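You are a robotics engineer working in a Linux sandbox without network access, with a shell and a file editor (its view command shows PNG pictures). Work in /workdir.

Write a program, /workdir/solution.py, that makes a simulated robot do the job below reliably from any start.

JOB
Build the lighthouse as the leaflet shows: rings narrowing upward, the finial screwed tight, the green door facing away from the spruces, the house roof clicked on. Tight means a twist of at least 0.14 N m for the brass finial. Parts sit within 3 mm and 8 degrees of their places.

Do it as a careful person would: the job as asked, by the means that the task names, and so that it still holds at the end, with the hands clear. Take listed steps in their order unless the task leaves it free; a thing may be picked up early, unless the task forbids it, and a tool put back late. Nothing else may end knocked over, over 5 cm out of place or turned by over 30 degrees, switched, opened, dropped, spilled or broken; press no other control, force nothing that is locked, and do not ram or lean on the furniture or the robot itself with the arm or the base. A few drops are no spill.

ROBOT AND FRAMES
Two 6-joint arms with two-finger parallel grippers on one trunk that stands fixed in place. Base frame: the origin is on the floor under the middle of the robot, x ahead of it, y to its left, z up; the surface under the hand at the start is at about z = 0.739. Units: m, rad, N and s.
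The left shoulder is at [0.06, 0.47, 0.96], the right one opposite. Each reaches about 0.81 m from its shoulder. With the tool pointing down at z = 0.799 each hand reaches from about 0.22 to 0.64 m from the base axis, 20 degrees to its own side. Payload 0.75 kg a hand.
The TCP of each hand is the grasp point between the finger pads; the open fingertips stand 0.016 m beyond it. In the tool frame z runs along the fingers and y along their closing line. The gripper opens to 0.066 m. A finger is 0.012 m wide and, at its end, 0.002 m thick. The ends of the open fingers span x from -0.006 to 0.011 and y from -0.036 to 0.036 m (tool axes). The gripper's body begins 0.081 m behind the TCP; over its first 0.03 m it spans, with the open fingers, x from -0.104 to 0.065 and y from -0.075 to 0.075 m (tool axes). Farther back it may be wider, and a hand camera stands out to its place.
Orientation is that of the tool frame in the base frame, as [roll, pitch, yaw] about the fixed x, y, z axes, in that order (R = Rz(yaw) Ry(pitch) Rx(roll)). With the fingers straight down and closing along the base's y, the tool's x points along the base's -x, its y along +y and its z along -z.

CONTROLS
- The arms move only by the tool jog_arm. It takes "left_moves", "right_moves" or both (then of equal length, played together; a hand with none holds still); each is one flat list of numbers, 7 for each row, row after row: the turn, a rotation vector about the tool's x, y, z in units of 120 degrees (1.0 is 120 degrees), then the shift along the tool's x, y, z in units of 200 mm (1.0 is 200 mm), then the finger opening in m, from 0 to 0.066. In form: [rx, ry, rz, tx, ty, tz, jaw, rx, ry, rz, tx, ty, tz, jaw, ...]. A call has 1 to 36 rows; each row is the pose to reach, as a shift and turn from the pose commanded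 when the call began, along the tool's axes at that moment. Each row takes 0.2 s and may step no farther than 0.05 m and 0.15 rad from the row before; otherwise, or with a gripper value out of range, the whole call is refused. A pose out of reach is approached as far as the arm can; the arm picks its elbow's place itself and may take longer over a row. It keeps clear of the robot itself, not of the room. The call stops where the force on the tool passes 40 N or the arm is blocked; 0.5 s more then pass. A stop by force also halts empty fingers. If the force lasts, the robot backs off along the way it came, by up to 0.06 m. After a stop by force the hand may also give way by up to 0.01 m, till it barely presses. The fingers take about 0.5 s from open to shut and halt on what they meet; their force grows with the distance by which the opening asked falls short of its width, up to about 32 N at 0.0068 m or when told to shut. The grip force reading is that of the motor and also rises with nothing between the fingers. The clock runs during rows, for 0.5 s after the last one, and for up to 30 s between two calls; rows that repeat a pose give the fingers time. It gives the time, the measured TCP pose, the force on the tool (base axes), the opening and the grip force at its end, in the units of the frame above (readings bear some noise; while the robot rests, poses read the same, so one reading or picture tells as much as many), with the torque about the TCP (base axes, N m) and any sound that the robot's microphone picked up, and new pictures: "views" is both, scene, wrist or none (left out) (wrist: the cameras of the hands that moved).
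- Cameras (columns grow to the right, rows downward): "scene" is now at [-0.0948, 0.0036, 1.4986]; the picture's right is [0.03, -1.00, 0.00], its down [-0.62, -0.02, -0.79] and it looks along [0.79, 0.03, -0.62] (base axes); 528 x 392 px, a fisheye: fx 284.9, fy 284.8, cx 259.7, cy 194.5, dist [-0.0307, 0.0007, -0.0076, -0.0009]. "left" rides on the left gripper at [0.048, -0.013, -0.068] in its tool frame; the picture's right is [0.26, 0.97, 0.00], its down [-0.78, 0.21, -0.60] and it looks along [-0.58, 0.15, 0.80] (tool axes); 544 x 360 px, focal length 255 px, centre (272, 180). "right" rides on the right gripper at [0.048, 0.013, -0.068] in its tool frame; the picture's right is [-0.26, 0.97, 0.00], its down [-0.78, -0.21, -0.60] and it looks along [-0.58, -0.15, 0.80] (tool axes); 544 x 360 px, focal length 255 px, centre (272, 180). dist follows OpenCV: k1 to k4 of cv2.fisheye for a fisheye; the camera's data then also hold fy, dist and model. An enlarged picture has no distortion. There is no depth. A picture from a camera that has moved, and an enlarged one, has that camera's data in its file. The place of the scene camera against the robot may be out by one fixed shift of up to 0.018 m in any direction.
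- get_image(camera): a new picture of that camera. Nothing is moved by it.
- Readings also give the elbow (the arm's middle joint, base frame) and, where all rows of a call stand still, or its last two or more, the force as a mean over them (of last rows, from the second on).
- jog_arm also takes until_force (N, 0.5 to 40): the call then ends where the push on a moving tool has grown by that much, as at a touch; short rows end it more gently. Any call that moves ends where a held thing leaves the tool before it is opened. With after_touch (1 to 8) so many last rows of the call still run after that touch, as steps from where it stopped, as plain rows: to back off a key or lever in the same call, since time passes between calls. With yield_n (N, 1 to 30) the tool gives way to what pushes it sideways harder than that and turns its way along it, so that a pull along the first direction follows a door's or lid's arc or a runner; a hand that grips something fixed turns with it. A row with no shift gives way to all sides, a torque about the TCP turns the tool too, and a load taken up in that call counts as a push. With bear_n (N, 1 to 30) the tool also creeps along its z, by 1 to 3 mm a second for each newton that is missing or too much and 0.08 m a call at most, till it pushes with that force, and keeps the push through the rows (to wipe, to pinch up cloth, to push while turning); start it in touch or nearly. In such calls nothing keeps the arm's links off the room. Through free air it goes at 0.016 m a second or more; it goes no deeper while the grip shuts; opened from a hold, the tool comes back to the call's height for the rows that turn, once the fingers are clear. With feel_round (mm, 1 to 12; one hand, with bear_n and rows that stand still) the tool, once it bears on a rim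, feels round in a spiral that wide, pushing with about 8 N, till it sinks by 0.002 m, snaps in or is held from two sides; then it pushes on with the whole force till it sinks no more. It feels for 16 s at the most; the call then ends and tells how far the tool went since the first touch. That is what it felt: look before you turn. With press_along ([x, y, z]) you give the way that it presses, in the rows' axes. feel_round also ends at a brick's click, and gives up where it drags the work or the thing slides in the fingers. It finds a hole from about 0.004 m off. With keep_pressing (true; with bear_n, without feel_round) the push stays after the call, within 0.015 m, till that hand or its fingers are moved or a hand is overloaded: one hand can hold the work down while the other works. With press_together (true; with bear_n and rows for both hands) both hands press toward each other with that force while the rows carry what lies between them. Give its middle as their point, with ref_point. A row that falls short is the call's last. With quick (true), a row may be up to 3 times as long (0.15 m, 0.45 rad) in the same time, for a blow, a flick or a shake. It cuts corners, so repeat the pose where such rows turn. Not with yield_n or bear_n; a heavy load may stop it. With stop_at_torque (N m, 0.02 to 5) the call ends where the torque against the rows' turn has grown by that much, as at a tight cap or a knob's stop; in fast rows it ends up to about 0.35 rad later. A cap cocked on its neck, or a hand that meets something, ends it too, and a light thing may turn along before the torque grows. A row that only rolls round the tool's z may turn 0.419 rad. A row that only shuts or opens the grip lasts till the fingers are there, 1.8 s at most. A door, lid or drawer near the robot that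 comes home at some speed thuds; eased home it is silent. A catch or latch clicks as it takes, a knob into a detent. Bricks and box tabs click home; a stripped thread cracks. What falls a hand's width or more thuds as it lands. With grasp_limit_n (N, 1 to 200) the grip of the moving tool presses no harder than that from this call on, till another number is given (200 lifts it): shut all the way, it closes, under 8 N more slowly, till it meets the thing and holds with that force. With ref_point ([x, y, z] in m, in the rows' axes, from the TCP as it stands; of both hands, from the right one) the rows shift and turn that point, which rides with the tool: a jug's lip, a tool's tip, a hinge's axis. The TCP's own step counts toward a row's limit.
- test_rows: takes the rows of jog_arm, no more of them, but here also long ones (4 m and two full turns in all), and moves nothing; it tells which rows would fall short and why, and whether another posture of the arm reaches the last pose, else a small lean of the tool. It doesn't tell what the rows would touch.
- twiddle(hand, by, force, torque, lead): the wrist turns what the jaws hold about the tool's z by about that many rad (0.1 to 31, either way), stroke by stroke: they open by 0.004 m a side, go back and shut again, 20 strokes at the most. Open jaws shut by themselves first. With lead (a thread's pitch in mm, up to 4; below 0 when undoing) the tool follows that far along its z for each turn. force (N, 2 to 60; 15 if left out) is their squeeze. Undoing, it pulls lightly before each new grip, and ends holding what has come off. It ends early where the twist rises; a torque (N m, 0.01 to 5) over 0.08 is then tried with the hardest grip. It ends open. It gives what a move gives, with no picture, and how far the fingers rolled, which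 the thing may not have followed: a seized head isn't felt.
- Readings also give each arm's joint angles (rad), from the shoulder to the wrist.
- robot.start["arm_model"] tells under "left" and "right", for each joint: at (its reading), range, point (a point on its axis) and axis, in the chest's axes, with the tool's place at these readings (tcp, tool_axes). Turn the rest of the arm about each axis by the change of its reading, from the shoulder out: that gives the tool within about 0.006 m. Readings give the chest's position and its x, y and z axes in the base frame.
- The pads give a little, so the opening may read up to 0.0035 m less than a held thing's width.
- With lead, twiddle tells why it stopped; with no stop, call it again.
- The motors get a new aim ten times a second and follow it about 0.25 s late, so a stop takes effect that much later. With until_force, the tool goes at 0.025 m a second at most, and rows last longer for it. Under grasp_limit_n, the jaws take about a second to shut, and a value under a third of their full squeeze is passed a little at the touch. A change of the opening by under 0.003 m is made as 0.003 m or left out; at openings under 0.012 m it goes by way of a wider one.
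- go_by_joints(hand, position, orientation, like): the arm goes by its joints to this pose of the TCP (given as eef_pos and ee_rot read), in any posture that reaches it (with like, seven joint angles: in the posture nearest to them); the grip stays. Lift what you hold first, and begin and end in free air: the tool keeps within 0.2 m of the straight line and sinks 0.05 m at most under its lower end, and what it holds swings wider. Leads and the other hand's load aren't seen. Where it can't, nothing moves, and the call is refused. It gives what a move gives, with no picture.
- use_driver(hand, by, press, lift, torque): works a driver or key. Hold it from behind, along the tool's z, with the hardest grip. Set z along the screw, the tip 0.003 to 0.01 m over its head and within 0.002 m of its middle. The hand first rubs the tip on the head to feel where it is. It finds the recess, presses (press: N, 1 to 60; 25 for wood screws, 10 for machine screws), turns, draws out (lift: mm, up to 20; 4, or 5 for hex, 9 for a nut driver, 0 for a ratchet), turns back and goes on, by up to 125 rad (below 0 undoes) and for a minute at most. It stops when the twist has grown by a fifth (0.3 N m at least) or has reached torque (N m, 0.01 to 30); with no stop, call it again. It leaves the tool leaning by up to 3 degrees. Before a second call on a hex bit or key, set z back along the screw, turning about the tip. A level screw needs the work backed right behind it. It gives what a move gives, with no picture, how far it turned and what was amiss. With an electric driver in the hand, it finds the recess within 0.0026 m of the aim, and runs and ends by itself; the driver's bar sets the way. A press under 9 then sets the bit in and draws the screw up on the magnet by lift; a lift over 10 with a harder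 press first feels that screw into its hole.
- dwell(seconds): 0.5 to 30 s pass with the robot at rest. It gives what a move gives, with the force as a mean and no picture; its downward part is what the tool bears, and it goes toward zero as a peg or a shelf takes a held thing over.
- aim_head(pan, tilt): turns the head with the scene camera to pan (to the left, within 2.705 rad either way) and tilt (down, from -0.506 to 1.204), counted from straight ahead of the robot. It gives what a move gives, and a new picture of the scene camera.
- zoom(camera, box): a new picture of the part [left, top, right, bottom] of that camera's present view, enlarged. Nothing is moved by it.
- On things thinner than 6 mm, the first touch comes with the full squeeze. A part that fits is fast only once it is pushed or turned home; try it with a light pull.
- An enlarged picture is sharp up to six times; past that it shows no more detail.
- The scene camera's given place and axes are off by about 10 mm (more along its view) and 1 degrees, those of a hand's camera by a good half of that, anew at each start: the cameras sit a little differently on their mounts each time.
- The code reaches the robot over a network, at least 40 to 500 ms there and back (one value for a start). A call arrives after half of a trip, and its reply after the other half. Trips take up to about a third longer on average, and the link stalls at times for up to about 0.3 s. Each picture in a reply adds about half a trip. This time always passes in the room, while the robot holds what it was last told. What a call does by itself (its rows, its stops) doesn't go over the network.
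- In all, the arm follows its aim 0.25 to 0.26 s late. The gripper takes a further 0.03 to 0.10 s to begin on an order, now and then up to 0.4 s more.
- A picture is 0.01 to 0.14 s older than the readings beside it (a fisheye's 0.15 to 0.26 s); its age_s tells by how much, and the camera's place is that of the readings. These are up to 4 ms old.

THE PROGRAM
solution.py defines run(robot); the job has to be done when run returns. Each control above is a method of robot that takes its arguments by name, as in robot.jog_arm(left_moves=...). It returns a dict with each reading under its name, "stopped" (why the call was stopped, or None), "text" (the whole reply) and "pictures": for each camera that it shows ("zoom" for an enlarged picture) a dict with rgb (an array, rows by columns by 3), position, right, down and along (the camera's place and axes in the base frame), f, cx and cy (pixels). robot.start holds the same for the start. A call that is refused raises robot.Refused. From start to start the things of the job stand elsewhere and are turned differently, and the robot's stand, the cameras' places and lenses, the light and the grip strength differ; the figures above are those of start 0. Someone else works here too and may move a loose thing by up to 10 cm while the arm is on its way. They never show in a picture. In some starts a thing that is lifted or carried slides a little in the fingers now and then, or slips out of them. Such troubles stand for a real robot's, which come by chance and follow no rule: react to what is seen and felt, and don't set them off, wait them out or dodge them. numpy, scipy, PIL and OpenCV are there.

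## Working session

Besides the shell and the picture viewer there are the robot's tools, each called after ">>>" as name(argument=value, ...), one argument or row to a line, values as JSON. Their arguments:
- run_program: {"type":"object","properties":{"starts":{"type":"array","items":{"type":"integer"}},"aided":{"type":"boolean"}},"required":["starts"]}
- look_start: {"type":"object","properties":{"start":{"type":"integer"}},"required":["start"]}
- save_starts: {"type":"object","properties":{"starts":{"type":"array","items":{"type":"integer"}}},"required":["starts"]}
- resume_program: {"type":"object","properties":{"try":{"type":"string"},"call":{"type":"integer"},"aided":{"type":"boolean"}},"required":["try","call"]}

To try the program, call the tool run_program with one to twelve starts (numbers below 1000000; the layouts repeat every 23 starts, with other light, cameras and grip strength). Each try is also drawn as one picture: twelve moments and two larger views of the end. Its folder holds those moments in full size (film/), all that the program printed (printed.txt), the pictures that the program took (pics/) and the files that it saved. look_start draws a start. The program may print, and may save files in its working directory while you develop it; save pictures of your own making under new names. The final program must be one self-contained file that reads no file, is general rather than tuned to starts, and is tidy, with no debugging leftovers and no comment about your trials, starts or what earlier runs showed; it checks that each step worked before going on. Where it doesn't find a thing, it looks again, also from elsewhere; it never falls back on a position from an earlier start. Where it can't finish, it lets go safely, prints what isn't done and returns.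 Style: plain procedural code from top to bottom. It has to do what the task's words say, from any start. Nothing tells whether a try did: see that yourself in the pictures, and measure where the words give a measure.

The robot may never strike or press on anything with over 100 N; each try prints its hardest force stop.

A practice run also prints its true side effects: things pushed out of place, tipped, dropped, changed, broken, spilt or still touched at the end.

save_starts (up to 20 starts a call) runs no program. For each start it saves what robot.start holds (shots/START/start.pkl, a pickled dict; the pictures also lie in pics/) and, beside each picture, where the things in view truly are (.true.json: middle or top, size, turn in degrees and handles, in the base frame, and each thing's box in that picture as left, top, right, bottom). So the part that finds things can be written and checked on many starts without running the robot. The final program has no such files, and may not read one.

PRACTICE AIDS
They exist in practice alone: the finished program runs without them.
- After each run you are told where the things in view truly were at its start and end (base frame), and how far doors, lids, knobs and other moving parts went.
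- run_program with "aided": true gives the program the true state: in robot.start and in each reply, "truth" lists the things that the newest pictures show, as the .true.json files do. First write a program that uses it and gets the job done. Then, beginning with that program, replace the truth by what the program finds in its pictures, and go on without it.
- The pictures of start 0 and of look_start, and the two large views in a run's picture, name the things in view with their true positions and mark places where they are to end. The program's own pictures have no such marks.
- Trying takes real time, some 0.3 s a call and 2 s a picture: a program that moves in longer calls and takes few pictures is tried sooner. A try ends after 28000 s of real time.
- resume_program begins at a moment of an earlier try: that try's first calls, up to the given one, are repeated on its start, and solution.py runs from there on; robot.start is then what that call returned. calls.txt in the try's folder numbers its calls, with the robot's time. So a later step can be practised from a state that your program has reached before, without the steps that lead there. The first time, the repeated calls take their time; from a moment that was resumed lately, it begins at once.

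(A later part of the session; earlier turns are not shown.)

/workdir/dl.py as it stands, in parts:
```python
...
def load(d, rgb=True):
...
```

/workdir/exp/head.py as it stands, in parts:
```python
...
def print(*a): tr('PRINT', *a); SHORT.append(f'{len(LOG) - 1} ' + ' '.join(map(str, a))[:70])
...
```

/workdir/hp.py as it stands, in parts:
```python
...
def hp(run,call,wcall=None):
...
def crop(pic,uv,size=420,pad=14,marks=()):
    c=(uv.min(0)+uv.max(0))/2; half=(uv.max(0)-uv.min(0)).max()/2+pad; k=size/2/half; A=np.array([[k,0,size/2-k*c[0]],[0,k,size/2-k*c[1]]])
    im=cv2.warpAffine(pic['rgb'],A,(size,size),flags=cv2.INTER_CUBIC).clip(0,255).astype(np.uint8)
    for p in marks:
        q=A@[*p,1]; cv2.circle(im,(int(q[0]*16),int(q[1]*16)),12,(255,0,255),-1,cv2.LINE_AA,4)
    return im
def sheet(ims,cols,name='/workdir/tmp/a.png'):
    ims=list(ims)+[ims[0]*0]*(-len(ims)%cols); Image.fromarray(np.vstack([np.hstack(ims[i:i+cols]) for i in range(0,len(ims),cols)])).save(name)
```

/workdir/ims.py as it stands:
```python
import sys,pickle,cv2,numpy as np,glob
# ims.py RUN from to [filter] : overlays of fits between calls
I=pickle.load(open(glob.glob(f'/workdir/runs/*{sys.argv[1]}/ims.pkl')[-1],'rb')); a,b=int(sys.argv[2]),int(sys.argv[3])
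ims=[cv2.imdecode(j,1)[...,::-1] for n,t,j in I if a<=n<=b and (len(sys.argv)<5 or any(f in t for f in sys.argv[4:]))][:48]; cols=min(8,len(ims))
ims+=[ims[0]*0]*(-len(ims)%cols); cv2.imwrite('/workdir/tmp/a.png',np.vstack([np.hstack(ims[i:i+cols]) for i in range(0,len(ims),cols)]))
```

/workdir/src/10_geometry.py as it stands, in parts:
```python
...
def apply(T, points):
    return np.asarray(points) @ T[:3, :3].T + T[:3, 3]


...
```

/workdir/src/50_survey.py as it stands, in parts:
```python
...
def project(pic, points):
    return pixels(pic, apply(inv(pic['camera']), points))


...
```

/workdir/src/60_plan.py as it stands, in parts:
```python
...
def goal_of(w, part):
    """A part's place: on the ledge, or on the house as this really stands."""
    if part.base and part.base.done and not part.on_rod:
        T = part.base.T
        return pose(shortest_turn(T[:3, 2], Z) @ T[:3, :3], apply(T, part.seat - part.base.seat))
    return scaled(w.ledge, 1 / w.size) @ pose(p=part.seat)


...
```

```bash
cd /workdir && cat src/50_survey.py | sed -n '100,200p'; cat src/42_room.py
```

```text
    return np.array([[offset + slope * end, end, ledge[2, 3]] for end in (y.min(), y.max())])


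def find_tabletop(pic, leaflet):
    """The pixels of a top view that lie over the table and not behind the leaflet."""
    a, b = leaflet
    view, points = top_view(pic, a[2] + 0.025)
    red, blue, light = tone(view)
    alike = np.uint8(np.hypot(red - np.median(red), blue - np.median(blue)) + (light < -1.5) < 0.15)
    top = cv2.fillConvexPoly(0 * alike, cv2.convexHull(cv2.findNonZero(cv2.erode(alike, np.ones((7, 7))))), 1) > 0
    return top & ((np.cross(points - a, b - a)[..., 2] < 0.02 * norm(b - a)) | (points[..., 1] < a[1]) | (points[..., 1] > b[1]))


def zoom(w, u, v, half=43):
    """An enlarged picture of the scene camera round the direction (u, v, 1), which its fisheye bends."""
    lens = w.lens
    off_axis = max(np.hypot(u, v), 1e-9)
    angle = np.arctan(off_axis)
    bent = angle * np.polyval([*lens['dist'][::-1], 1], angle ** 2) / off_axis * lens['f']
    half = half / (1 + u * u) * lens['f'] / 285
    centre = np.clip([lens['cx'] + bent * u, lens['cy'] + bent * v], half, np.array(lens['rgb'].shape[1::-1]) - half)
    return w.robot.zoom(camera='scene', box=[int(edge) for edge in (*centre - half, *centre + half)])['pictures']['zoom']


def survey(w):
    """A detailed picture of the whole table."""
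    far, near = (0, -0.25, 0.25, -0.5, 0.5), (-0.125, 0.125, -0.375, 0.375, -0.625, 0.625)
    return mosaic([zoom(w, u, -0.125) for u in far] + [zoom(w, u, 0.1) for u in near])


def scene_picture(w, point=None, half=25):
    """What the head sees round a point, or of the whole table."""
    picture = survey(w) if point is None else zoom(w, *pixels(dict(f=1, centre=0), apply(inv(w.head), point)), half)
    return dict(prepare(picture, w.gain), camera=w.head)


def fit_flat(pic, mesh, T, growth=1e-5, others=()):
    """The support that a thing on the table finds near T, and its pose there."""
    sight = dict(pic=pic, mesh=mesh, others=others, place=lambda x: inv(pic['camera']) @ scaled(level_nudge(T, x), 1 + x[3]))
    x = fit([sight], [0.01, 0.01, 0.05, growth], (16, 10, 6, 4))[0]
    return SimpleNamespace(score=sight['support'], T=pic['camera'] @ sight['place'](x))


def best_of(fits):
    return max(fits, key=lambda found: found.score)


def fit_mat(pic, T):
    return best_of(fit_flat(pic, PAD, T @ pose(about(2, yaw)), 0.004) for yaw in (0, np.pi / 2))


def rides(w, part):
    """Whether a part is on the ledge."""
    return part.T is not None and outside(LEDGE_RIM, apply(inv(w.ledge) @ part.T, [part.middle]))[0] < 0


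def place_ledge(w, T):
    """Notes that the ledge, with the parts on it, is now at T; tells how far it has moved."""
    moved = norm(apply(T - w.ledge, LEDGE['V']), axis=1).max()
    for part in w.parts:
        if rides(w, part):
            part.T, part.seen = T @ inv(w.ledge) @ part.T, part.seen if moved < 2 * MM else []
    w.ledge = T
    w.furniture = furniture(w)
    return moved


def watch_ledge(w):
    """Brings the place of the ledge up to date; tells how far it has moved."""
    def tried(T):
        return fit_flat(pic, LEDGE, T, others=[(part.mesh, inv(w.head) @ T @ inv(w.ledge) @ part.T) for part in riders])

    riders = [part for part in w.parts if rides(w, part)]
    pic = scene_picture(w, w.ledge[:3, 3], 55)
    found = tried(w.ledge)
    if found.score < 0.55:
        pic = scene_picture(w)
        guesses = sorted((slide(pic, LEDGE, inv(w.head) @ w.ledge @ pose(about(2, yaw)), 0.15, cells=45)
                          for yaw in np.arange(0, 360, 3) * DEG), key=lambda guess: -guess[0])
        found = best_of([found, *(tried(on_ray(w.head @ T, w.head, w.ledge[2, 3])) for _, T in guesses[:8])])
    return place_ledge(w, found.T)


def find_furniture(w, picture):
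    """Finds ledge, mats and leaflet as well as the scene camera alone can; returns its picture in true colours."""
    pic = prepare(picture)
    w.head = pic['camera'] = pic['given']
    rough = find_ledge(pic, w.table)
    w.gain = stone_gain(pic, inv(w.head) @ rough)
    pic = dict(prepare(picture, w.gain), camera=w.head)
    w.ledge = fit_flat(pic, LEDGE, rough, 0.04).T
    w.mats = [fit_mat(pic, T).T for T in find_mats(pic, w.ledge)]
    w.leaflet = find_leaflet(pic, w.ledge)
    w.tabletop = find_tabletop(pic, w.leaflet)
    w.furniture = furniture(w)
    return pic


# ---------------------------------------------------------------- keeping clear of things

NO_LOAD = np.zeros((0, 4))


def surface(V, F, spacing):
    """Points spread evenly over triangles, and the triangle of each."""
    a, b, c = V[F].transpose(1, 0, 2)
    area = np.cumsum(norm(cross(b - a, c - a), axis=1)) / 2
    k = np.arange(0.5, area[-1] / spacing ** 2)
    face = np.searchsorted(area, k * spacing ** 2)
    u = np.sqrt(1 - (area[face] - k * spacing ** 2) / np.diff(area, prepend=0)[face])[:, None]
    v = (k * 0.618034 % 1)[:, None]
    return a[face] * (1 - u) + u * (b[face] * (1 - v) + c[face] * v), face


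def shell(V, spacing):
    """Points on the convex hull of corners."""
    hull = ConvexHull(V, qhull_options='QJ')
    return np.concatenate([V[hull.vertices], surface(V, hull.simplices, spacing)[0]])


def gripper_balls(hand, gap):
    """Centres and radii of balls that fill the gripper, in the tool's frame."""
    balls = []
    for z in (15, 12.5, 9, 5.5, 1.5, -3.5, -10, -18, -28, -42, -58):
        t = (16 - z) / 58.6
        r = np.clip(10.6 * t, 1.2, 11)
        across = np.linspace(-1.3 - 19.8 * t + r, max(8.9 + 11.8 * t, 42 * t - 21) - r, 4)
        balls += [(x, side * (gap / 2 / MM + 5 * t + r), z, r) for x in across for side in (-1, 1)]
    balls += [(x, y, -86, 17) for x in (-9, 7) for y in range(-63, 64, 18)]
    balls += [(x, y, -116, 22) for x in range(-95, 0, 22) for y in (-8, 8)]
    balls += [(52, -14 * SIDE[hand], -75, 19), (30, -10 * SIDE[hand], -85, 15), (-5, 0, -160, 42)]
    return np.array(balls) * MM


def furniture(w):
    """Points on the ledge, the leaflet and the mats."""
    return np.concatenate([apply(w.ledge, surface(LEDGE['V'], LEDGE['F'], 2 * MM)[0]), shell(leaflet_mesh(*w.leaflet)['V'], 5 * MM),
                           *(apply(T, surface(PAD['V'], PAD['F'][PAD['N'][:, 2] > -0.5], 2 * MM)[0]) for T in w.mats)])


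def obstacles(w, without=None):
    clouds = [apply(part.T, part.shell) for part in w.parts if part is not without and part.T is not None]
    return cKDTree(np.concatenate([w.furniture, *clouds]))


def clearance(w, room, hand, q, gap, load=NO_LOAD, enough=0.03):
    """For each row of joint angles, how far arm, gripper and load keep from the table and the obstacles in room."""
    T, elbow, wrist = links(hand, q)
    balls = np.concatenate([gripper_balls(hand, gap), load])
    along = np.linspace(0, 1, 9)[:, None]
    centres = np.concatenate([balls[:, :3] @ T[:, :3, :3].transpose(0, 2, 1) + T[:, None, :3, 3],
                              wrist[:, None] * (1 - along) + elbow[:, None] * along], 1)
    radii = np.append(balls[:, 3], [0.045] * len(along))
    trunk = np.maximum(centres[..., 0] - 0.17, centres[..., 2] - 0.82)
    free = np.minimum((np.minimum(centres[..., 2] - w.table, trunk) - radii).min(1), enough)
    for low, high in ((0, 0.005), (0.005, 0.012), (0.012, 0.025), (0.025, 0.05)):
        some = (radii >= low) & (radii < high)
        distances = room.query(centres[:, some], distance_upper_bound=radii[some].max() + enough)[0]
        free = np.minimum(free, (distances - radii[some]).min(1))
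    return free


def spaced(hand, knots, step, ease=False):
    """Joint angles along straight stretches between knots, about step (m, or a third of a rad) apart."""
    knots = np.array(knots)
    t = np.linspace(0, len(knots) - 1, 20 * len(knots) - 19)
    fine = np.stack([np.interp(t, range(len(knots)), column) for column in knots.T], 1)
    moves = np.diff(links(hand, fine)[0], axis=0)
    lengths = np.max([norm(moves[:, :3, 3], axis=1), norm(moves[:, :3, :3], axis=(1, 2)) / 4.3,
                      np.abs(np.diff(fine, axis=0)).max(1) / 5], 0)
    run = np.concatenate([[0], np.cumsum(lengths + 1e-9)])
    at = np.linspace(0, 1, int(run[-1] / step) + 2)
    if ease:
        at = np.convolve(np.pad(at, 3, 'edge'), np.ones(4) / 4, 'valid')
    return np.stack([np.interp(at * run[-1], run, column) for column in fine.T], 1)


def withdrawn(hand, q, up, back):
    """Joint angles with the tool raised and drawn toward the shoulder."""
    T = links(hand, q)[0]
    return np.clip(joints_for(hand, shifted(T, up * Z - back * about(2, q[0])[:, 0])), LOWEST, HIGHEST)


def route(w, room, arm, goal):
    """Knots of a way to the joint angles goal that keeps well clear of everything, or else of the roomiest way."""
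    best = (-np.inf,)
    for up, back in sorted(itertools.product((0, 0.04, 0.1, 0.18, 0.28), (0, 0.06, 0.14, 0.24)), key=sum):
        first, last = withdrawn(arm.hand, arm.q, up, back), withdrawn(arm.hand, goal, up, back)
        for via in ([last], [first], [first, last]) if up + back else ([],):
            path = spaced(arm.hand, [arm.q, *via, goal], 0.015)
            free = clearance(w, room, arm.hand, path, max(arm.gap, arm.jaw), arm.load)
            widening = np.arange(len(path)) * 2.5 * MM - 2 * MM
            spare = (free - np.minimum(0.028, np.minimum(free[0] + widening, free[-1] + widening[::-1]))).min()
            if spare > best[0]:
                best = spare, [*via, goal]
            if spare > 0:
                return best[1]
    return best[1]
```

```bash
cd /workdir && awk '$1>=466 && $1<=560' runs/019_start3/trace.txt | cut -c1-140; python3 cp.py 019_start3 4 480 456 470 472 487 490 492 505 523
```

```text
466 grip 0.0 () gap 16.4 off [-0.9 -0.1 -0.4] F [-6.9 -2.4  1.3]
467   on 15.0 [ 229.7 -294.1  -10.8] lag -2.4 F [ 6.6  1.9 -2. ]
468   on 25.0 [ 230.1 -295.3   14. ] lag -2.6 F [-1.1  0.1 -2.4]
470 inhand [1.3 0.1 0.2] [ 0. -0. -0.] 0.78
470 seat [-0.1 -0.3  0.3] [ 0.1 -0.1 -0. ] [(209, 0.94)]
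472 inhand [-0.1 -0.   0. ] [ 0.1 -0.1 -0.1] 0.78
472 seat [-0.2 -0.9  0.5] [0.2 0.1 0.1] [(192, 0.93)]
472 enter q [1.19, 0.65, 1.54, -0.65, 0.71, 1.37] give 1.05
475   appr [-0.9 -1.4  2. ] aim [0. 0.] rot [ 0.2  0.  -0. ] F [0.3 0.1 1.5]
476   on -2.0 [-1.  -2.1  0.2] lag -0.3 F [-0.9 -0.5  1.8]
477   on -2.0 [-0.8 -1.  -0.8] lag 0.8 F [-1.4  0.3  2.3]
478   on -2.0 [-1.  -0.7 -3.1] lag 0.5 F [ 0.5 -0.3  3.2]
479   on 0.0 [-2.2 -1.  -4.6] lag -1.0 F [-1.  -0.1  1.9]
480   on -4.1 [-2.  -1.1 -7.9] lag -0.3 F [-1.5  0.4  2.2]
481   on -4.1 [ -2.   -1.  -10.8] lag 0.9 F [-1.8  0.1  4.3]
482   on -4.1 [ -1.6  -0.5 -10.9] lag 4.9 F [-2.9 -3.6  7. ]
483 inhand [-0.2  0.1 -0.1] [-0.5 -2.1  0.3] 0.73
483 sits True [-1.4 -0.5  1.2] [ 1.  -2.1  0.3]
483 let go [-1.6 -0.5  4.9] rot [-0.1 -0.2  0.3] F [-2.9 -3.6  7. ] M [-0.18, 0.13, -0.02] roll 0.051 gap 16.4 grip 33.0
485 grip 0.049606600996456716 () gap 49.4 off [ 0.4 -0.5 -0. ] F [ 1.   3.  -0.8]
490 PRINT ledge moved 8.6
491 sits False [-0.2 -0.5 -4.4] [   0.3   -0.5 -126.1]
491 confirm False [0.83, 0.17]
491 PRINT unconfirmed bell post
492 PRINT ledge moved 3.1
503 found bell post [314.6 -21.3 747.1] tilt 0 0.57
503 sits False [ -9.4 -11.9  -0. ] [  0.   -0.  -94.2]
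503 plan bell post 0.7  g0.1r0>0G0
505 inspect [-7.8 -1.2  1. ] [ 4.9  4.5 13. ] 0.02 tilt 7
505 PRINT bell post: it is not where it was
523 PRINT ledge moved 207.3
524 PRINT ledge moved 8.0
535 found bell post [211.3  60.1 759.1] tilt 0 0.71
535 found spruce [ 406.3 -201.2  755.4] tilt 100 0.79
535 sits False [-16.6  -6.8  12. ] [ 0.   0.  75.6]
535 plan bell post 0.7  g0.1l0>-0G0
537 inspect [  4.    5.8 -12.4] [ -0.   -0.  -10.5] 0.84 tilt 0
537 plan bell post 0.7  g0.1l0>-0G0
539 inspect [ 25.4  11.7 -63.3] [168.  -63.4  -0.9] 0.00 tilt 179
539 PRINT bell post: it is not where it was
556 PRINT ledge moved 61.7Traceback (most recent call last):
  File "/workdir/cp.py", line 15, in <module>
    im=cv2.imread(F[i]); k=min(W/im.shape[1],H/im.shape[0]); im=cv2.resize(im,(int(im.shape[1]*k),int(im.shape[0]*k)),interpolation=cv2.INTER_AREA); c=np.zeros((H,W,3),np.uint8); c[:im.shape[0],:im.shape[1]]=im[:H,:W]
                  ~^^^
KeyError: 456
```

View /workdir/tmp/a.png

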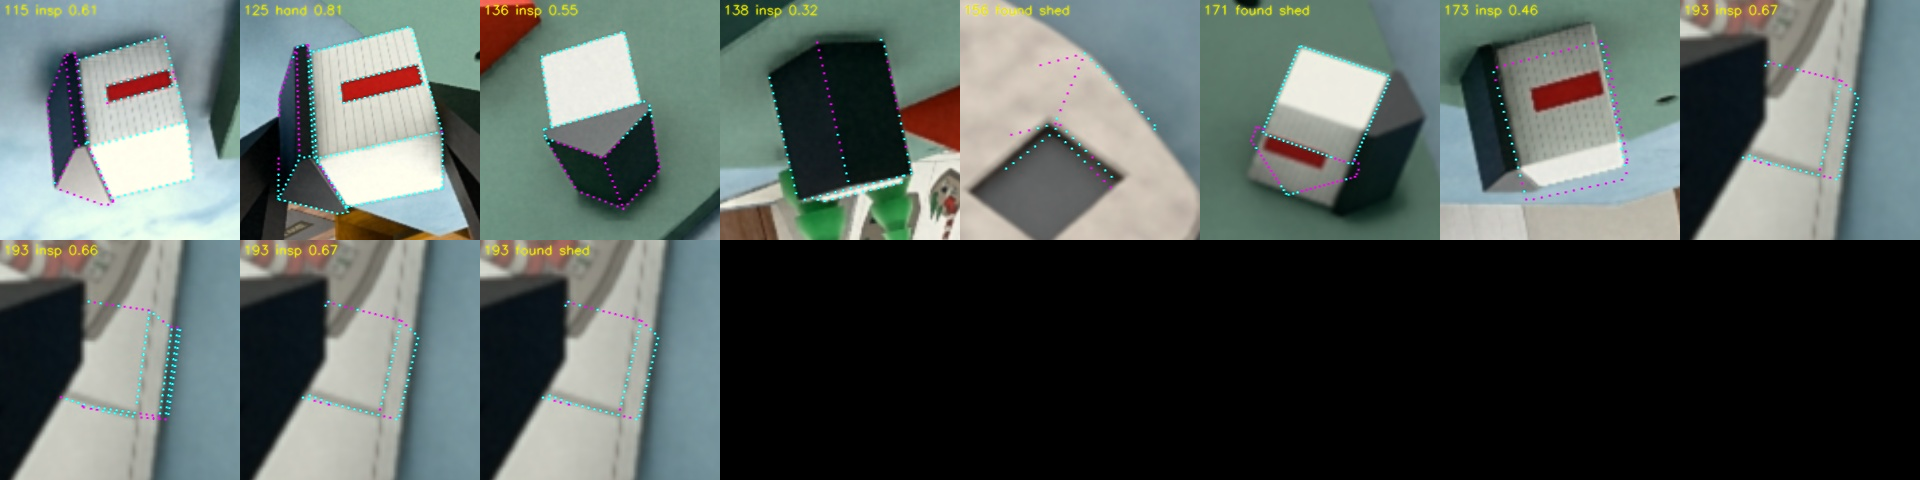

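```bash
cd /workdir && python3 cp.py 019_start3 4 480 457 472 487 490 505 523 537 539; python3 - <<'EOF'
import pickle,numpy as np
L=pickle.load(open('/workdir/runs/019_start3/log.pkl','rb'))
last=None
for k in range(440,900):
    for t in L[k][2].get('truth',[]) or []:
        if 'ledge' in t['name'] and L[k][2]['pictures']:
            s=(t['centre'],t['yaw'])
            if s!=last: print(k,L[k][0],s); last=s
for k in range(484,525): 
    n,kw,r,t=L[k]
    if n!='zoom': print(k,n,r.get('right_eef_pos'),r.get('right_joint angles'),len(kw.get('right_moves',[]))//7)
EOF
```

```text
450 get_image ([0.418, -0.008, 0.852], -44.0)
487 get_image ([0.413, -0.008, 0.852], -43.0)
490 zoom ([0.41, -0.008, 0.852], -44.0)
491 zoom ([0.41, -0.009, 0.852], -43.0)
492 zoom ([0.41, -0.01, 0.852], -43.0)
493 zoom ([0.409, -0.01, 0.852], -43.0)
494 zoom ([0.409, -0.011, 0.852], -43.0)
496 zoom ([0.408, -0.011, 0.852], -43.0)
497 zoom ([0.409, -0.013, 0.852], -42.0)
498 zoom ([0.407, -0.016, 0.852], -41.0)
500 zoom ([0.406, -0.017, 0.852], -41.0)
501 zoom ([0.406, -0.018, 0.852], -40.0)
502 zoom ([0.405, -0.019, 0.852], -40.0)
505 get_image ([0.31, 0.015, 0.854], -83.0)
512 zoom ([0.297, 0.012, 0.852], -84.0)
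517 zoom ([0.297, 0.012, 0.852], -85.0)
523 zoom ([0.296, 0.012, 0.852], -85.0)
524 zoom ([0.29, 0.01, 0.852], -85.0)
525 zoom ([0.289, 0.01, 0.852], -85.0)
526 zoom ([0.289, 0.009, 0.852], -84.0)
528 zoom ([0.288, 0.009, 0.852], -84.0)
529 zoom ([0.288, 0.009, 0.852], -85.0)
530 zoom ([0.287, 0.009, 0.852], -85.0)
533 zoom ([0.286, 0.009, 0.852], -85.0)
537 get_image ([0.273, 0.023, 0.852], -84.0)
539 get_image ([0.268, 0.028, 0.852], -83.0)
545 zoom ([0.256, 0.047, 0.852], -81.0)
547 zoom ([0.255, 0.048, 0.852], -81.0)
550 zoom ([0.255, 0.049, 0.852], -81.0)
552 zoom ([0.254, 0.049, 0.852], -81.0)
553 zoom ([0.254, 0.05, 0.852], -81.0)
557 zoom ([0.25, 0.059, 0.852], -81.0)
559 zoom ([0.249, 0.059, 0.852], -81.0)
561 zoom ([0.25, 0.06, 0.852], -81.0)
563 zoom ([0.249, 0.06, 0.852], -81.0)
566 zoom ([0.249, 0.06, 0.852], -80.0)
567 zoom ([0.249, 0.061, 0.852], -80.0)
568 zoom ([0.248, 0.061, 0.852], -80.0)
569 zoom ([0.245, 0.066, 0.852], -80.0)
572 zoom ([0.245, 0.067, 0.852], -80.0)
575 zoom ([0.244, 0.067, 0.852], -80.0)
582 get_image ([0.239, 0.103, 0.852], -86.0)
585 get_image ([0.251, 0.118, 0.852], -94.0)
820 get_image ([0.252, 0.119, 0.852], -94.0)
484 jog_arm [0.3283, -0.0072, 0.7823] [1.189, 0.703, 0.0, 1.571, -0.688, 0.649, 1.459] 2
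485 jog_arm [0.3283, -0.0075, 0.782] [1.189, 0.703, 0.0, 1.571, -0.684, 0.649, 1.456] 2
486 jog_arm [0.3048, -0.0149, 0.8265] [1.232, 0.572, 0.0, 1.639, -0.648, 0.721, 1.443] 12
487 get_image None None 0
488 jog_arm [0.2592, -0.678, 1.0056] [-0.826, -0.23, 0.0, 2.004, 0.028, 1.346, -0.119] 29
489 go_by_joints [0.2518, -0.6802, 1.0014] [-0.834, -0.227, 0.0, 2.014, 0.003, 1.349, -0.138] 0
504 jog_arm [0.3132, -0.0147, 0.8359] [1.054, 0.705, 0.0, 1.257, 0.026, 1.161, -0.461] 28
505 get_image None None 0
506 dwell [0.315, -0.015, 0.8347] [1.051, 0.709, 0.0, 1.253, 0.026, 1.162, -0.454] 0
507 dwell [0.3156, -0.0154, 0.8343] [1.049, 0.71, 0.0, 1.251, 0.028, 1.162, -0.459] 0
508 jog_arm [0.4404, -0.3474, 0.9198] [0.3, 0.218, 0.0, 1.768, 0.024, 1.147, -0.318] 36
509 jog_arm [0.263, -0.6709, 1.0014] [-0.803, -0.232, 0.0, 2.021, 0.033, 1.335, -0.138] 36
510 jog_arm [0.2505, -0.6762, 1.0046] [-0.846, -0.25, 0.0, 2.025, 0.031, 1.351, -0.124] 4
511 go_by_joints [0.2486, -0.6789, 0.9986] [-0.838, -0.229, 0.0, 2.025, 0.002, 1.351, -0.136] 0
```

View /workdir/tmp/a.png

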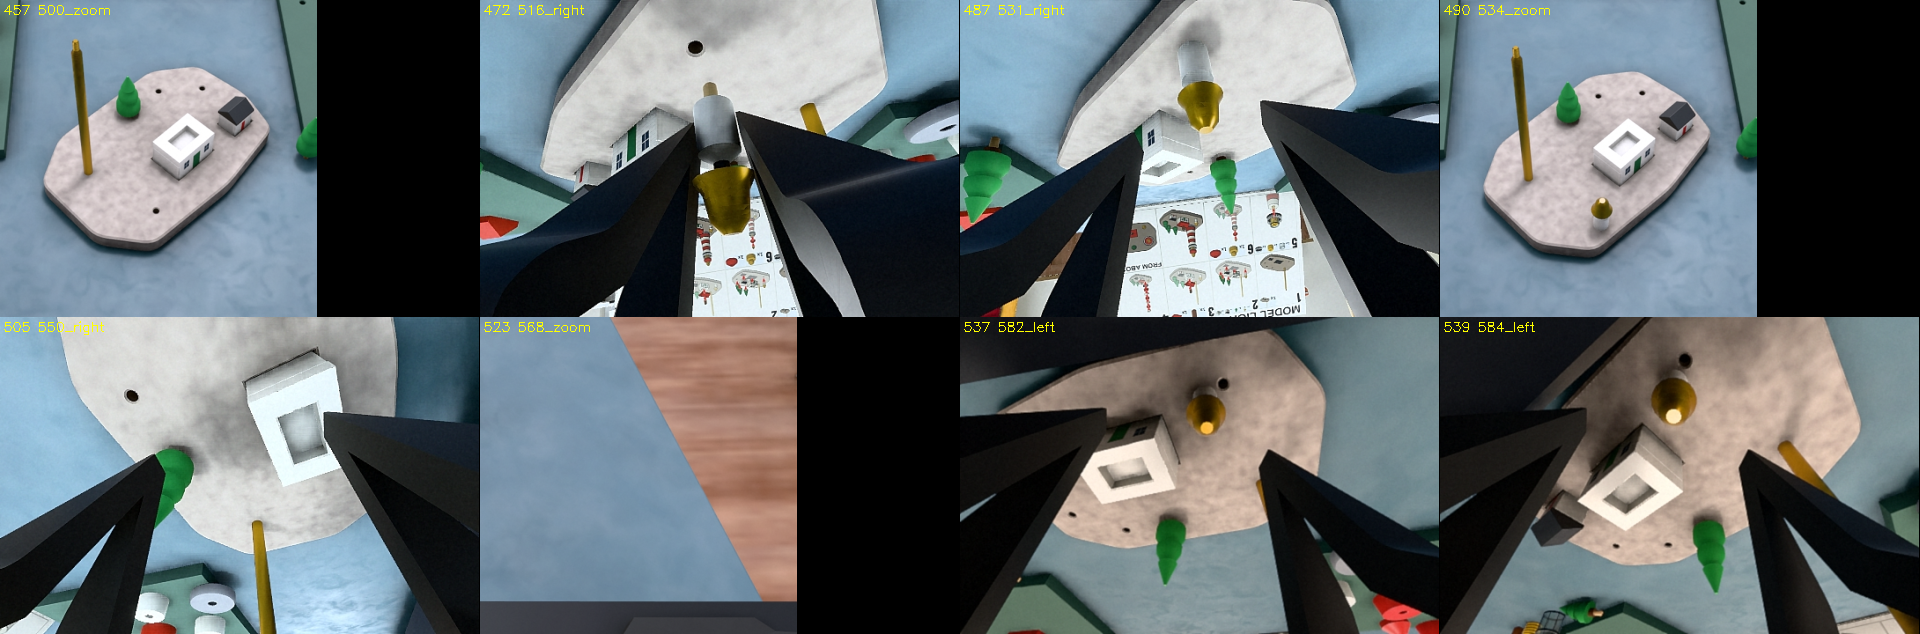

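```bash
cd /workdir && cat > tl.py <<'EOF'
import pickle,numpy as np,sys,glob
# tl.py RUN name from to : true pose of a thing in the ledge's frame
L=pickle.load(open(glob.glob(f'/workdir/runs/*{sys.argv[1]}/log.pkl')[-1],'rb')); last=None; led=None; T=0
for k in range(0,min(int(sys.argv[4]),len(L))):
    tr=L[k][2].get('truth',[]) or []; T=L[k][2].get('time_s',T)
    if not L[k][2]['pictures']: continue
    for t in tr:
        if 'ledge' in t['name']: led=t
    out=[]
    for t in tr:
        if sys.argv[2] in t['name'] and k>=int(sys.argv[3]):
            a=np.radians(led['yaw']); d=(np.array(t['centre'])-led['centre'])*1e3
            out.append(f"{t['centre']} rel [{np.cos(a)*d[0]+np.sin(a)*d[1]:.0f} {-np.sin(a)*d[0]+np.cos(a)*d[1]:.0f} {d[2]:.0f}] yaw {t['yaw']} tilt {t.get('tilt')}")
    if out and out!=last: print(k,T,*out); last=out
EOF
python3 tl.py 019_start3 bell 440 900 | head -50
```

```text
(no output)
```

```bash
cd /workdir && python3 - <<'EOF'
import pickle,numpy as np
L=pickle.load(open('/workdir/runs/019_start3/log.pkl','rb'))
print([t['name'] for t in L[487][2]['truth']])
print(L[487][2]['truth'][0])
for k in range(474,492):
    n,kw,r,t=L[k]
    print(k,n,r.get('time_s'),round(t,1),[(x['centre'],x['yaw']) for x in r.get('truth',[]) if 'ledge' in x['name']], r.get('right_contact_force'))
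EOF
python3 - <<'EOF'
from hp import *
ims=[]
for c in (472,483,487,491,537,539):
    w,arm,pic=hp('019_start3',c)
    part=next(p for p in w.parts if p.name=='bell post')
    uv=project(pic,apply(goal_of(w,part),part.shell)) if c<500 else np.array([[230,60],[330,150]])
    ims.append(crop(pic,uv,400,25))
sheet(ims,6)
EOF
```

```text
['granite ledge', 'tower plinth', 'large red ring', 'large white ring', 'medium red ring', 'medium white ring', 'small red ring', 'small white ring', 'railed gallery', 'amber lens', 'lantern window', 'lantern dome', 'keeper house', 'oil shed', 'toy spruce', 'toy spruce']
{'name': 'granite ledge', 'centre': [0.413, -0.008, 0.852], 'size': [0.256, 0.177, 0.226], 'yaw': -43.0, 'tilt': 0, 'foot_top_z': [0.739, 0.965]}
474 jog_arm 1129.7 1.4 [([0.418, -0.008, 0.852], -44.0)] [-1.1, -1.3, 1.4]
475 jog_arm 1131.2 1.5 [([0.418, -0.008, 0.852], -44.0)] [0.3, 0.1, 1.5]
476 jog_arm 1132.4 1.4 [([0.418, -0.008, 0.852], -44.0)] [-0.9, -0.5, 1.8]
477 jog_arm 1133.7 1.9 [([0.418, -0.008, 0.852], -44.0)] [-1.4, 0.3, 2.3]
478 jog_arm 1134.9 1.9 [([0.418, -0.008, 0.852], -44.0)] [0.5, -0.3, 3.2]
479 jog_arm 1140.0 7.1 [([0.418, -0.008, 0.852], -44.0)] [-1.0, -0.1, 1.9]
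480 jog_arm 1141.5 2.3 [([0.418, -0.008, 0.852], -44.0)] [-1.5, 0.4, 2.2]
481 jog_arm 1142.9 2.3 [([0.418, -0.008, 0.852], -44.0)] [-1.8, 0.1, 4.3]
482 jog_arm 1144.4 2.1 [([0.418, -0.008, 0.852], -44.0)] [-2.9, -3.6, 7.0]
483 get_image None 0.6 [([0.418, -0.008, 0.852], -44.0)] None
484 jog_arm 1145.7 1.8 [([0.418, -0.008, 0.852], -44.0)] [0.1, 4.1, -0.4]
485 jog_arm 1147.0 1.9 [([0.416, -0.008, 0.852], -44.0)] [0.9, 3.0, -1.0]
486 jog_arm 1150.1 5.1 [([0.413, -0.008, 0.852], -43.0)] [1.2, 4.2, -1.7]
487 get_image None 0.6 [([0.413, -0.008, 0.852], -43.0)] None
488 jog_arm 1157.0 11.8 [([0.413, -0.008, 0.852], -43.0)] [3.0, -2.2, 1.7]
489 go_by_joints 1158.2 1.9 [([0.41, -0.008, 0.852], -44.0)] [0.8, -0.1, 1.4]
490 zoom None 0.9 [([0.41, -0.008, 0.852], -44.0)] None
491 zoom None 1.0 [([0.41, -0.009, 0.852], -43.0)] None
```

View /workdir/tmp/a.png

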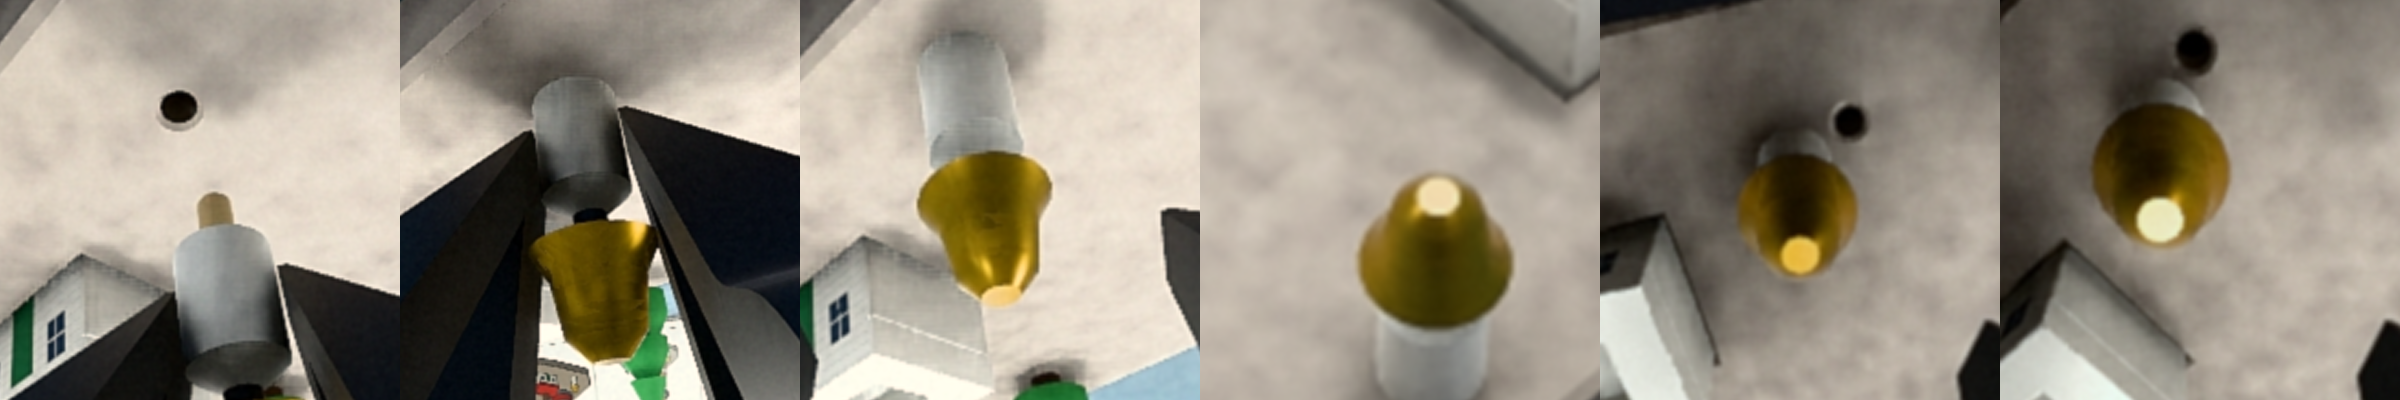

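```bash
cd /workdir && for s in 0 3 5 7; do echo "== $s"; grep "ledge moved" runs/019_start$s/trace.txt | sed 's/PRINT //; s/ledge moved//' | tr '\n' ';'; echo; done; awk '$1>=398 && $1<=446' runs/019_start5/trace.txt | cut -c1-140; python3 tl.py 019_start5 chimney 395 450
```

```text
== 0
99  3.6;322  0.7;503  1.2;894  1.2;
== 3
102  16.0;490  8.6;492  3.1;523  207.3;524  8.0;556  61.7;568  12.7;623  80.0;
== 5
111  23.1;
== 7
99  12.9;763  0.8;1116  4.2;
399   appr [ 0.6 -0.5  2.4] aim [0. 0.] rot [-0.1 -0.   0.2] F [0.9 0.4 0.5]
400   on -2.3 [-0.2 -0.6 -1.7] lag -1.9 F [1.8 1.7 2.3]
401   on 0.0 [-0.7 -0.3 -1.8] lag -2.0 F [1.4 0.4 2.3]
402   on -2.3 [-0.7 -0.3 -1.8] lag 0.4 F [1.1 0.7 3.4]
403   on -2.3 [-0.1  0.4 -2.3] lag 2.2 F [-0.2 -1.2  2.9]
404   on -2.3 [-0.1  0.6 -6. ] lag 0.9 F [1.8 0.9 1.8]
405   on -4.7 [ -0.6  -0.3 -11. ] lag 0.6 F [1.2 1.8 1.1]
406   on -4.7 [ -0.7   0.3 -17. ] lag -0.8 F [-0.3 -0.1  1.3]
407   on -4.7 [ -0.1   0.7 -17.3] lag 3.6 F [-1.2 -0.6  4.3]
408   on -4.7 [  0.6   1.6 -17.7] lag 7.9 F [-0.1  0.4 10.5]
409 inhand [-1.3 -1.3  3.6] [-1.  42.6  3.5] 0.78
409 sits False [ 3.1  1.5 -3.8] [-20.5  36.6  -3. ]
410   on 35.2 [-0.9 -0.4  6.3] lag -3.4 F [-1.1 -0.9 -2.2]
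411 inhand [-8.8 -1.9 12.6] [ -5.  -12.3  -3.9] 0.69
411 seat [-0.8 -0.5 -0.2] [ 0.5  0.3 -0.2] [(160, 0.87), (112, 0.72)]
413 inhand [-0.2  0.1  0.5] [-2.7 -4.8 -2.3] 0.62
413 seat [-1.2  0.3  0. ] [ 0.1 -0.2 -0.3] [(209, 0.95), (160, 0.93)]
413 enter q [0.64, 0.71, 1.29, 0.77, 1.09, -1.79] give 1.13
416   appr [-0.9  0.1  3.1] aim [0. 0.] rot [0.2 0.  0. ] F [-3.1 -2.5  2. ]
417   on -2.2 [-1.  -0.1 -1.8] lag -2.1 F [-1.4 -1.4  0.7]
418   on -2.2 [-0.8 -0.1 -3.3] lag -1.4 F [-1.4 -1.5  1.5]
419   on -4.4 [-0.1  0.2 -6.4] lag -0.0 F [ 0.2 -0.9  1.8]
420   on -4.5 [ 0.1  0.3 -9.2] lag 1.7 F [ 1.2 -0.4  1. ]
421   on -4.5 [  0.2   0.3 -15. ] lag 0.3 F [0.1 0.4 1. ]
422   on -4.4 [  0.5   0.9 -17.5] lag 2.3 F [-0.7 -0.7  3. ]
423   on -4.4 [  1.2   1.4 -17.7] lag 6.5 F [-0.5 -3.   8.3]
424 inhand [ 1.8 -0.7 -2.7] [ 1.9  9.7 -3.1] 0.48
424 sits True [ 3.  -0.9  1. ] [-7.  -7.4  1. ]
424 let go [1.2 1.4 6.5] rot [ 0.6 -0.3  0.3] F [-0.5 -3.   8.3] M [-0.04, 0.17, 0.12] roll -0.002 gap 10.7 grip 33.0
426 grip 0.03958398923892757 () gap 39.7 off [ 0.3 -0.2  0.1] F [ 0.1 -0.2  0.7]
432 confirm False [0.12, 0.06]
432 PRINT unconfirmed chimney
444 found chimney [523.7 -23.  739.4] tilt 90 0.91
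444 sits False [120.3 -13.9 -70.5] [73.4 52.2  7.1]
444 plan chimney inf 
444 PRINT chimney: no grasp leads to its place
396 736.5 [0.415, -0.024, 0.85] rel [12 -25 2] yaw -60.0 tilt 2
409 756.2 [0.414, -0.024, 0.812] rel [11 -25 -36] yaw -59.0 tilt 1
411 759.2 [0.413, -0.026, 0.837] rel [9 -26 -11] yaw -59.0 tilt 0
413 765.8 [0.42, -0.045, 0.854] rel [6 -46 6] yaw 27.0 tilt 31
424 781.4 [0.419, -0.044, 0.82] rel [5 -45 -28] yaw 23.0 tilt 27
431 795.4 [0.534, -0.04, 0.741] rel [107 -99 -107] yaw -141.0 tilt 90
```

```bash
cd /workdir && python3 ims.py 019_start5 385 444 hand conf found insp
```

```text
(no output)
```

View /workdir/tmp/a.png

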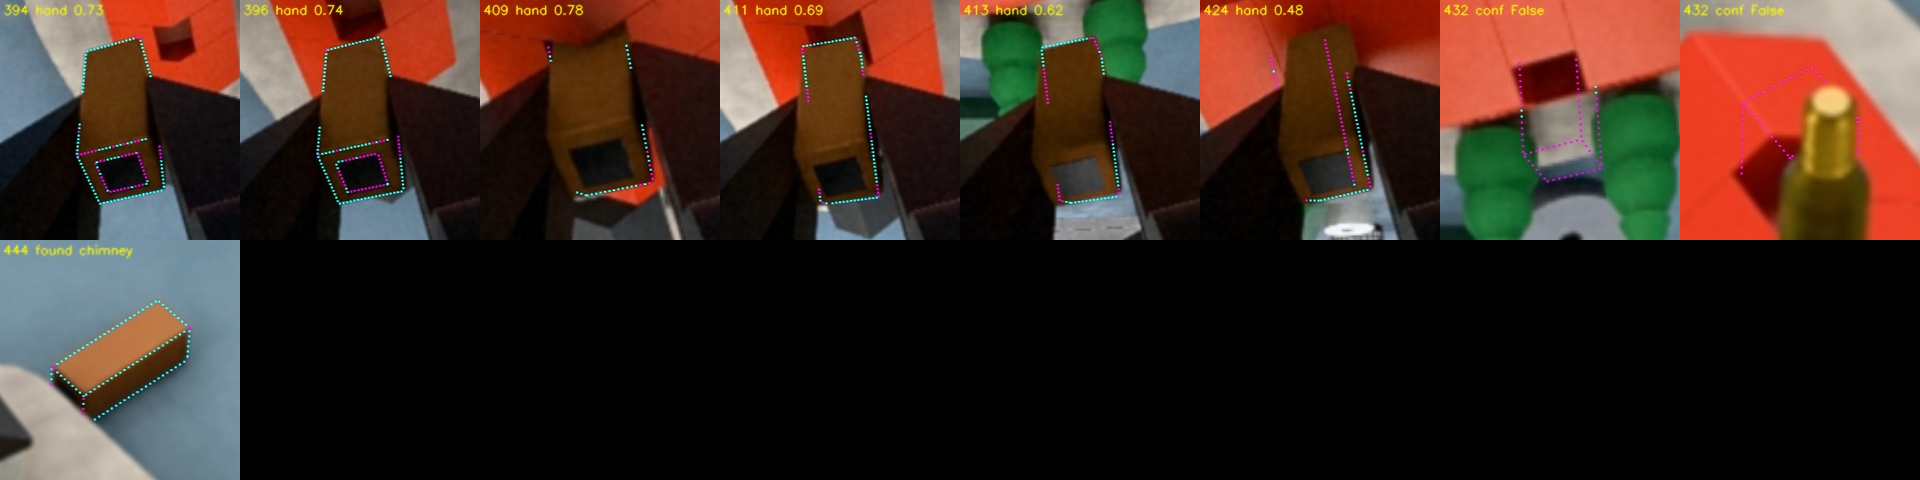

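```bash
cd /workdir && awk '$1>=806 && $1<=875' runs/019_start5/trace.txt | grep -v "  on \|  appr" | cut -c1-140; python3 tl.py 019_start5 gallery 800 870; echo; awk '$1>=806 && $1<=960' runs/019_start7/trace.txt | grep -v "  on \|  appr\|sits" | cut -c1-140 | (head -12; echo ...; tail -14); python3 ims.py 019_start5 806 875; cp tmp/a.png tmp/b.png; python3 ims.py 019_start7 285 354; cp tmp/a.png tmp/c.png; python3 ims.py 019_start0 604 630; cp tmp/a.png tmp/d.png;  python3 ims.py 019_start0 724 750; python3 -c "
import cv2,numpy as np
I=[cv2.imread(f'/workdir/tmp/{c}.png') for c in 'bcda']; W=max(i.shape[1] for i in I)
cv2.imwrite('/workdir/tmp/a.png',np.vstack([np.pad(i,((0,0),(0,W-i.shape[1]),(0,0))) for i in I]))"
```

```text
807 sits True [-0.1 -0.4 -0.9] [  0.2  -0.1 -90.3]
807 confirm True [0.88, 0.92]
807 ===== gallery 1710s
807 plan gallery 1.7  g0.2l8>8G0
809 inspect [-1.8 -0.6 -0.2] [-0.  -0.   9.1] 0.47 tilt 0
809 PRINT gallery: it is not where it was
827 found chimney [523.7 -23.  739.4] tilt 90 0.91
827 found gallery [311.2 368.1 733.9] tilt 0 0.80
827 sits False [   3.2  386.6 -158.9] [  0.   0. 129.]
827 plan gallery 1.7  g0.2l8>8G0
829 inspect [-1.5 -1.2 -1.4] [ 0.  -0.   0.5] 0.50 tilt 0
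829 plan gallery 1.8  g0.3l15>15G0
835 grip 0.0 () gap 51.5 off [-0.1  0.1 -0.5] F [-0.1 -0.2  2.7]
839 inhand [ 1.  -0.5 -0.6] [-3.6  2.5 -1. ] 0.68
839 seat [-0.3 -0.6  0.6] [-0.1 -0.1  0. ] [(22, 0.27), (46, 0.71), (147, 0.63)]
841 inhand [ 1.   0.4 -1. ] [ 2.  -1.   0.5] 0.61
841 seat [-1.1 -1.1  0.9] [ 0.1 -0.2  0.1] [(8, 0.44), (12, 0.78), (162, 0.67)]
841 enter q [-1.02, 0.61, 0.89, -0.2, 1.51, -1.81] give 1.09
852 grip 0.0 (8,) gap 52.0 off [ 0.7 -0.7 -4.2] F [ 0.3 -1.1  1.1]
853 let go [0.7 0.4 2.7] rot [-0.3  0.1 -0.1] F [0.7 0.3 1.6] M [0.14, 0.06, -0.03] roll 0.002 gap 52.0 grip 8.4
855 grip 0.066 () gap 66.0 off [-0.   0.4 -0. ] F [ 0.4 -0.8 -0.3]
861 sits False [ 1.5 -0.  -2.8] [-1.6  0.8 11. ]
861 confirm False [0.59, 0.78]
861 PRINT unconfirmed gallery
873 found gallery None
875 found gallery None
803 1348.7 [0.315, 0.365, 0.745] rel [120 362 -103] yaw 96.0 tilt 0
839 1408.5 [0.292, 0.007, 1.026] rel [-79 63 178] yaw 176.0 tilt 0
841 1410.9 [0.31, -0.021, 0.99] rel [-78 30 142] yaw 161.0 tilt 5
857 1433.0 [0.309, -0.02, 0.903] rel [-78 31 55] yaw 162.0 tilt 0

807 confirm True [0.53, 0.81]
807 ===== dome 2170s
807 plan dome 1.6  g0.4l-8>-8G0
809 inspect [-1.1  0.7 -5.1] [-179.5   13.2   -0.6] 0.84 tilt 180
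809 plan dome inf 
809 PRINT dome: no grasp leads to its place
827 found dome [573.  294.4 754.5] tilt 0 0.96
827 plan dome 1.6  g0.4l-8>-8G0
829 inspect [-1.7  0.6 -3.7] [179.7 -10.8  -0. ] 0.82 tilt 180
829 plan dome inf 
829 PRINT dome: no grasp leads to its place
847 found dome [573.  294.3 754.5] tilt 0 0.96
...
```

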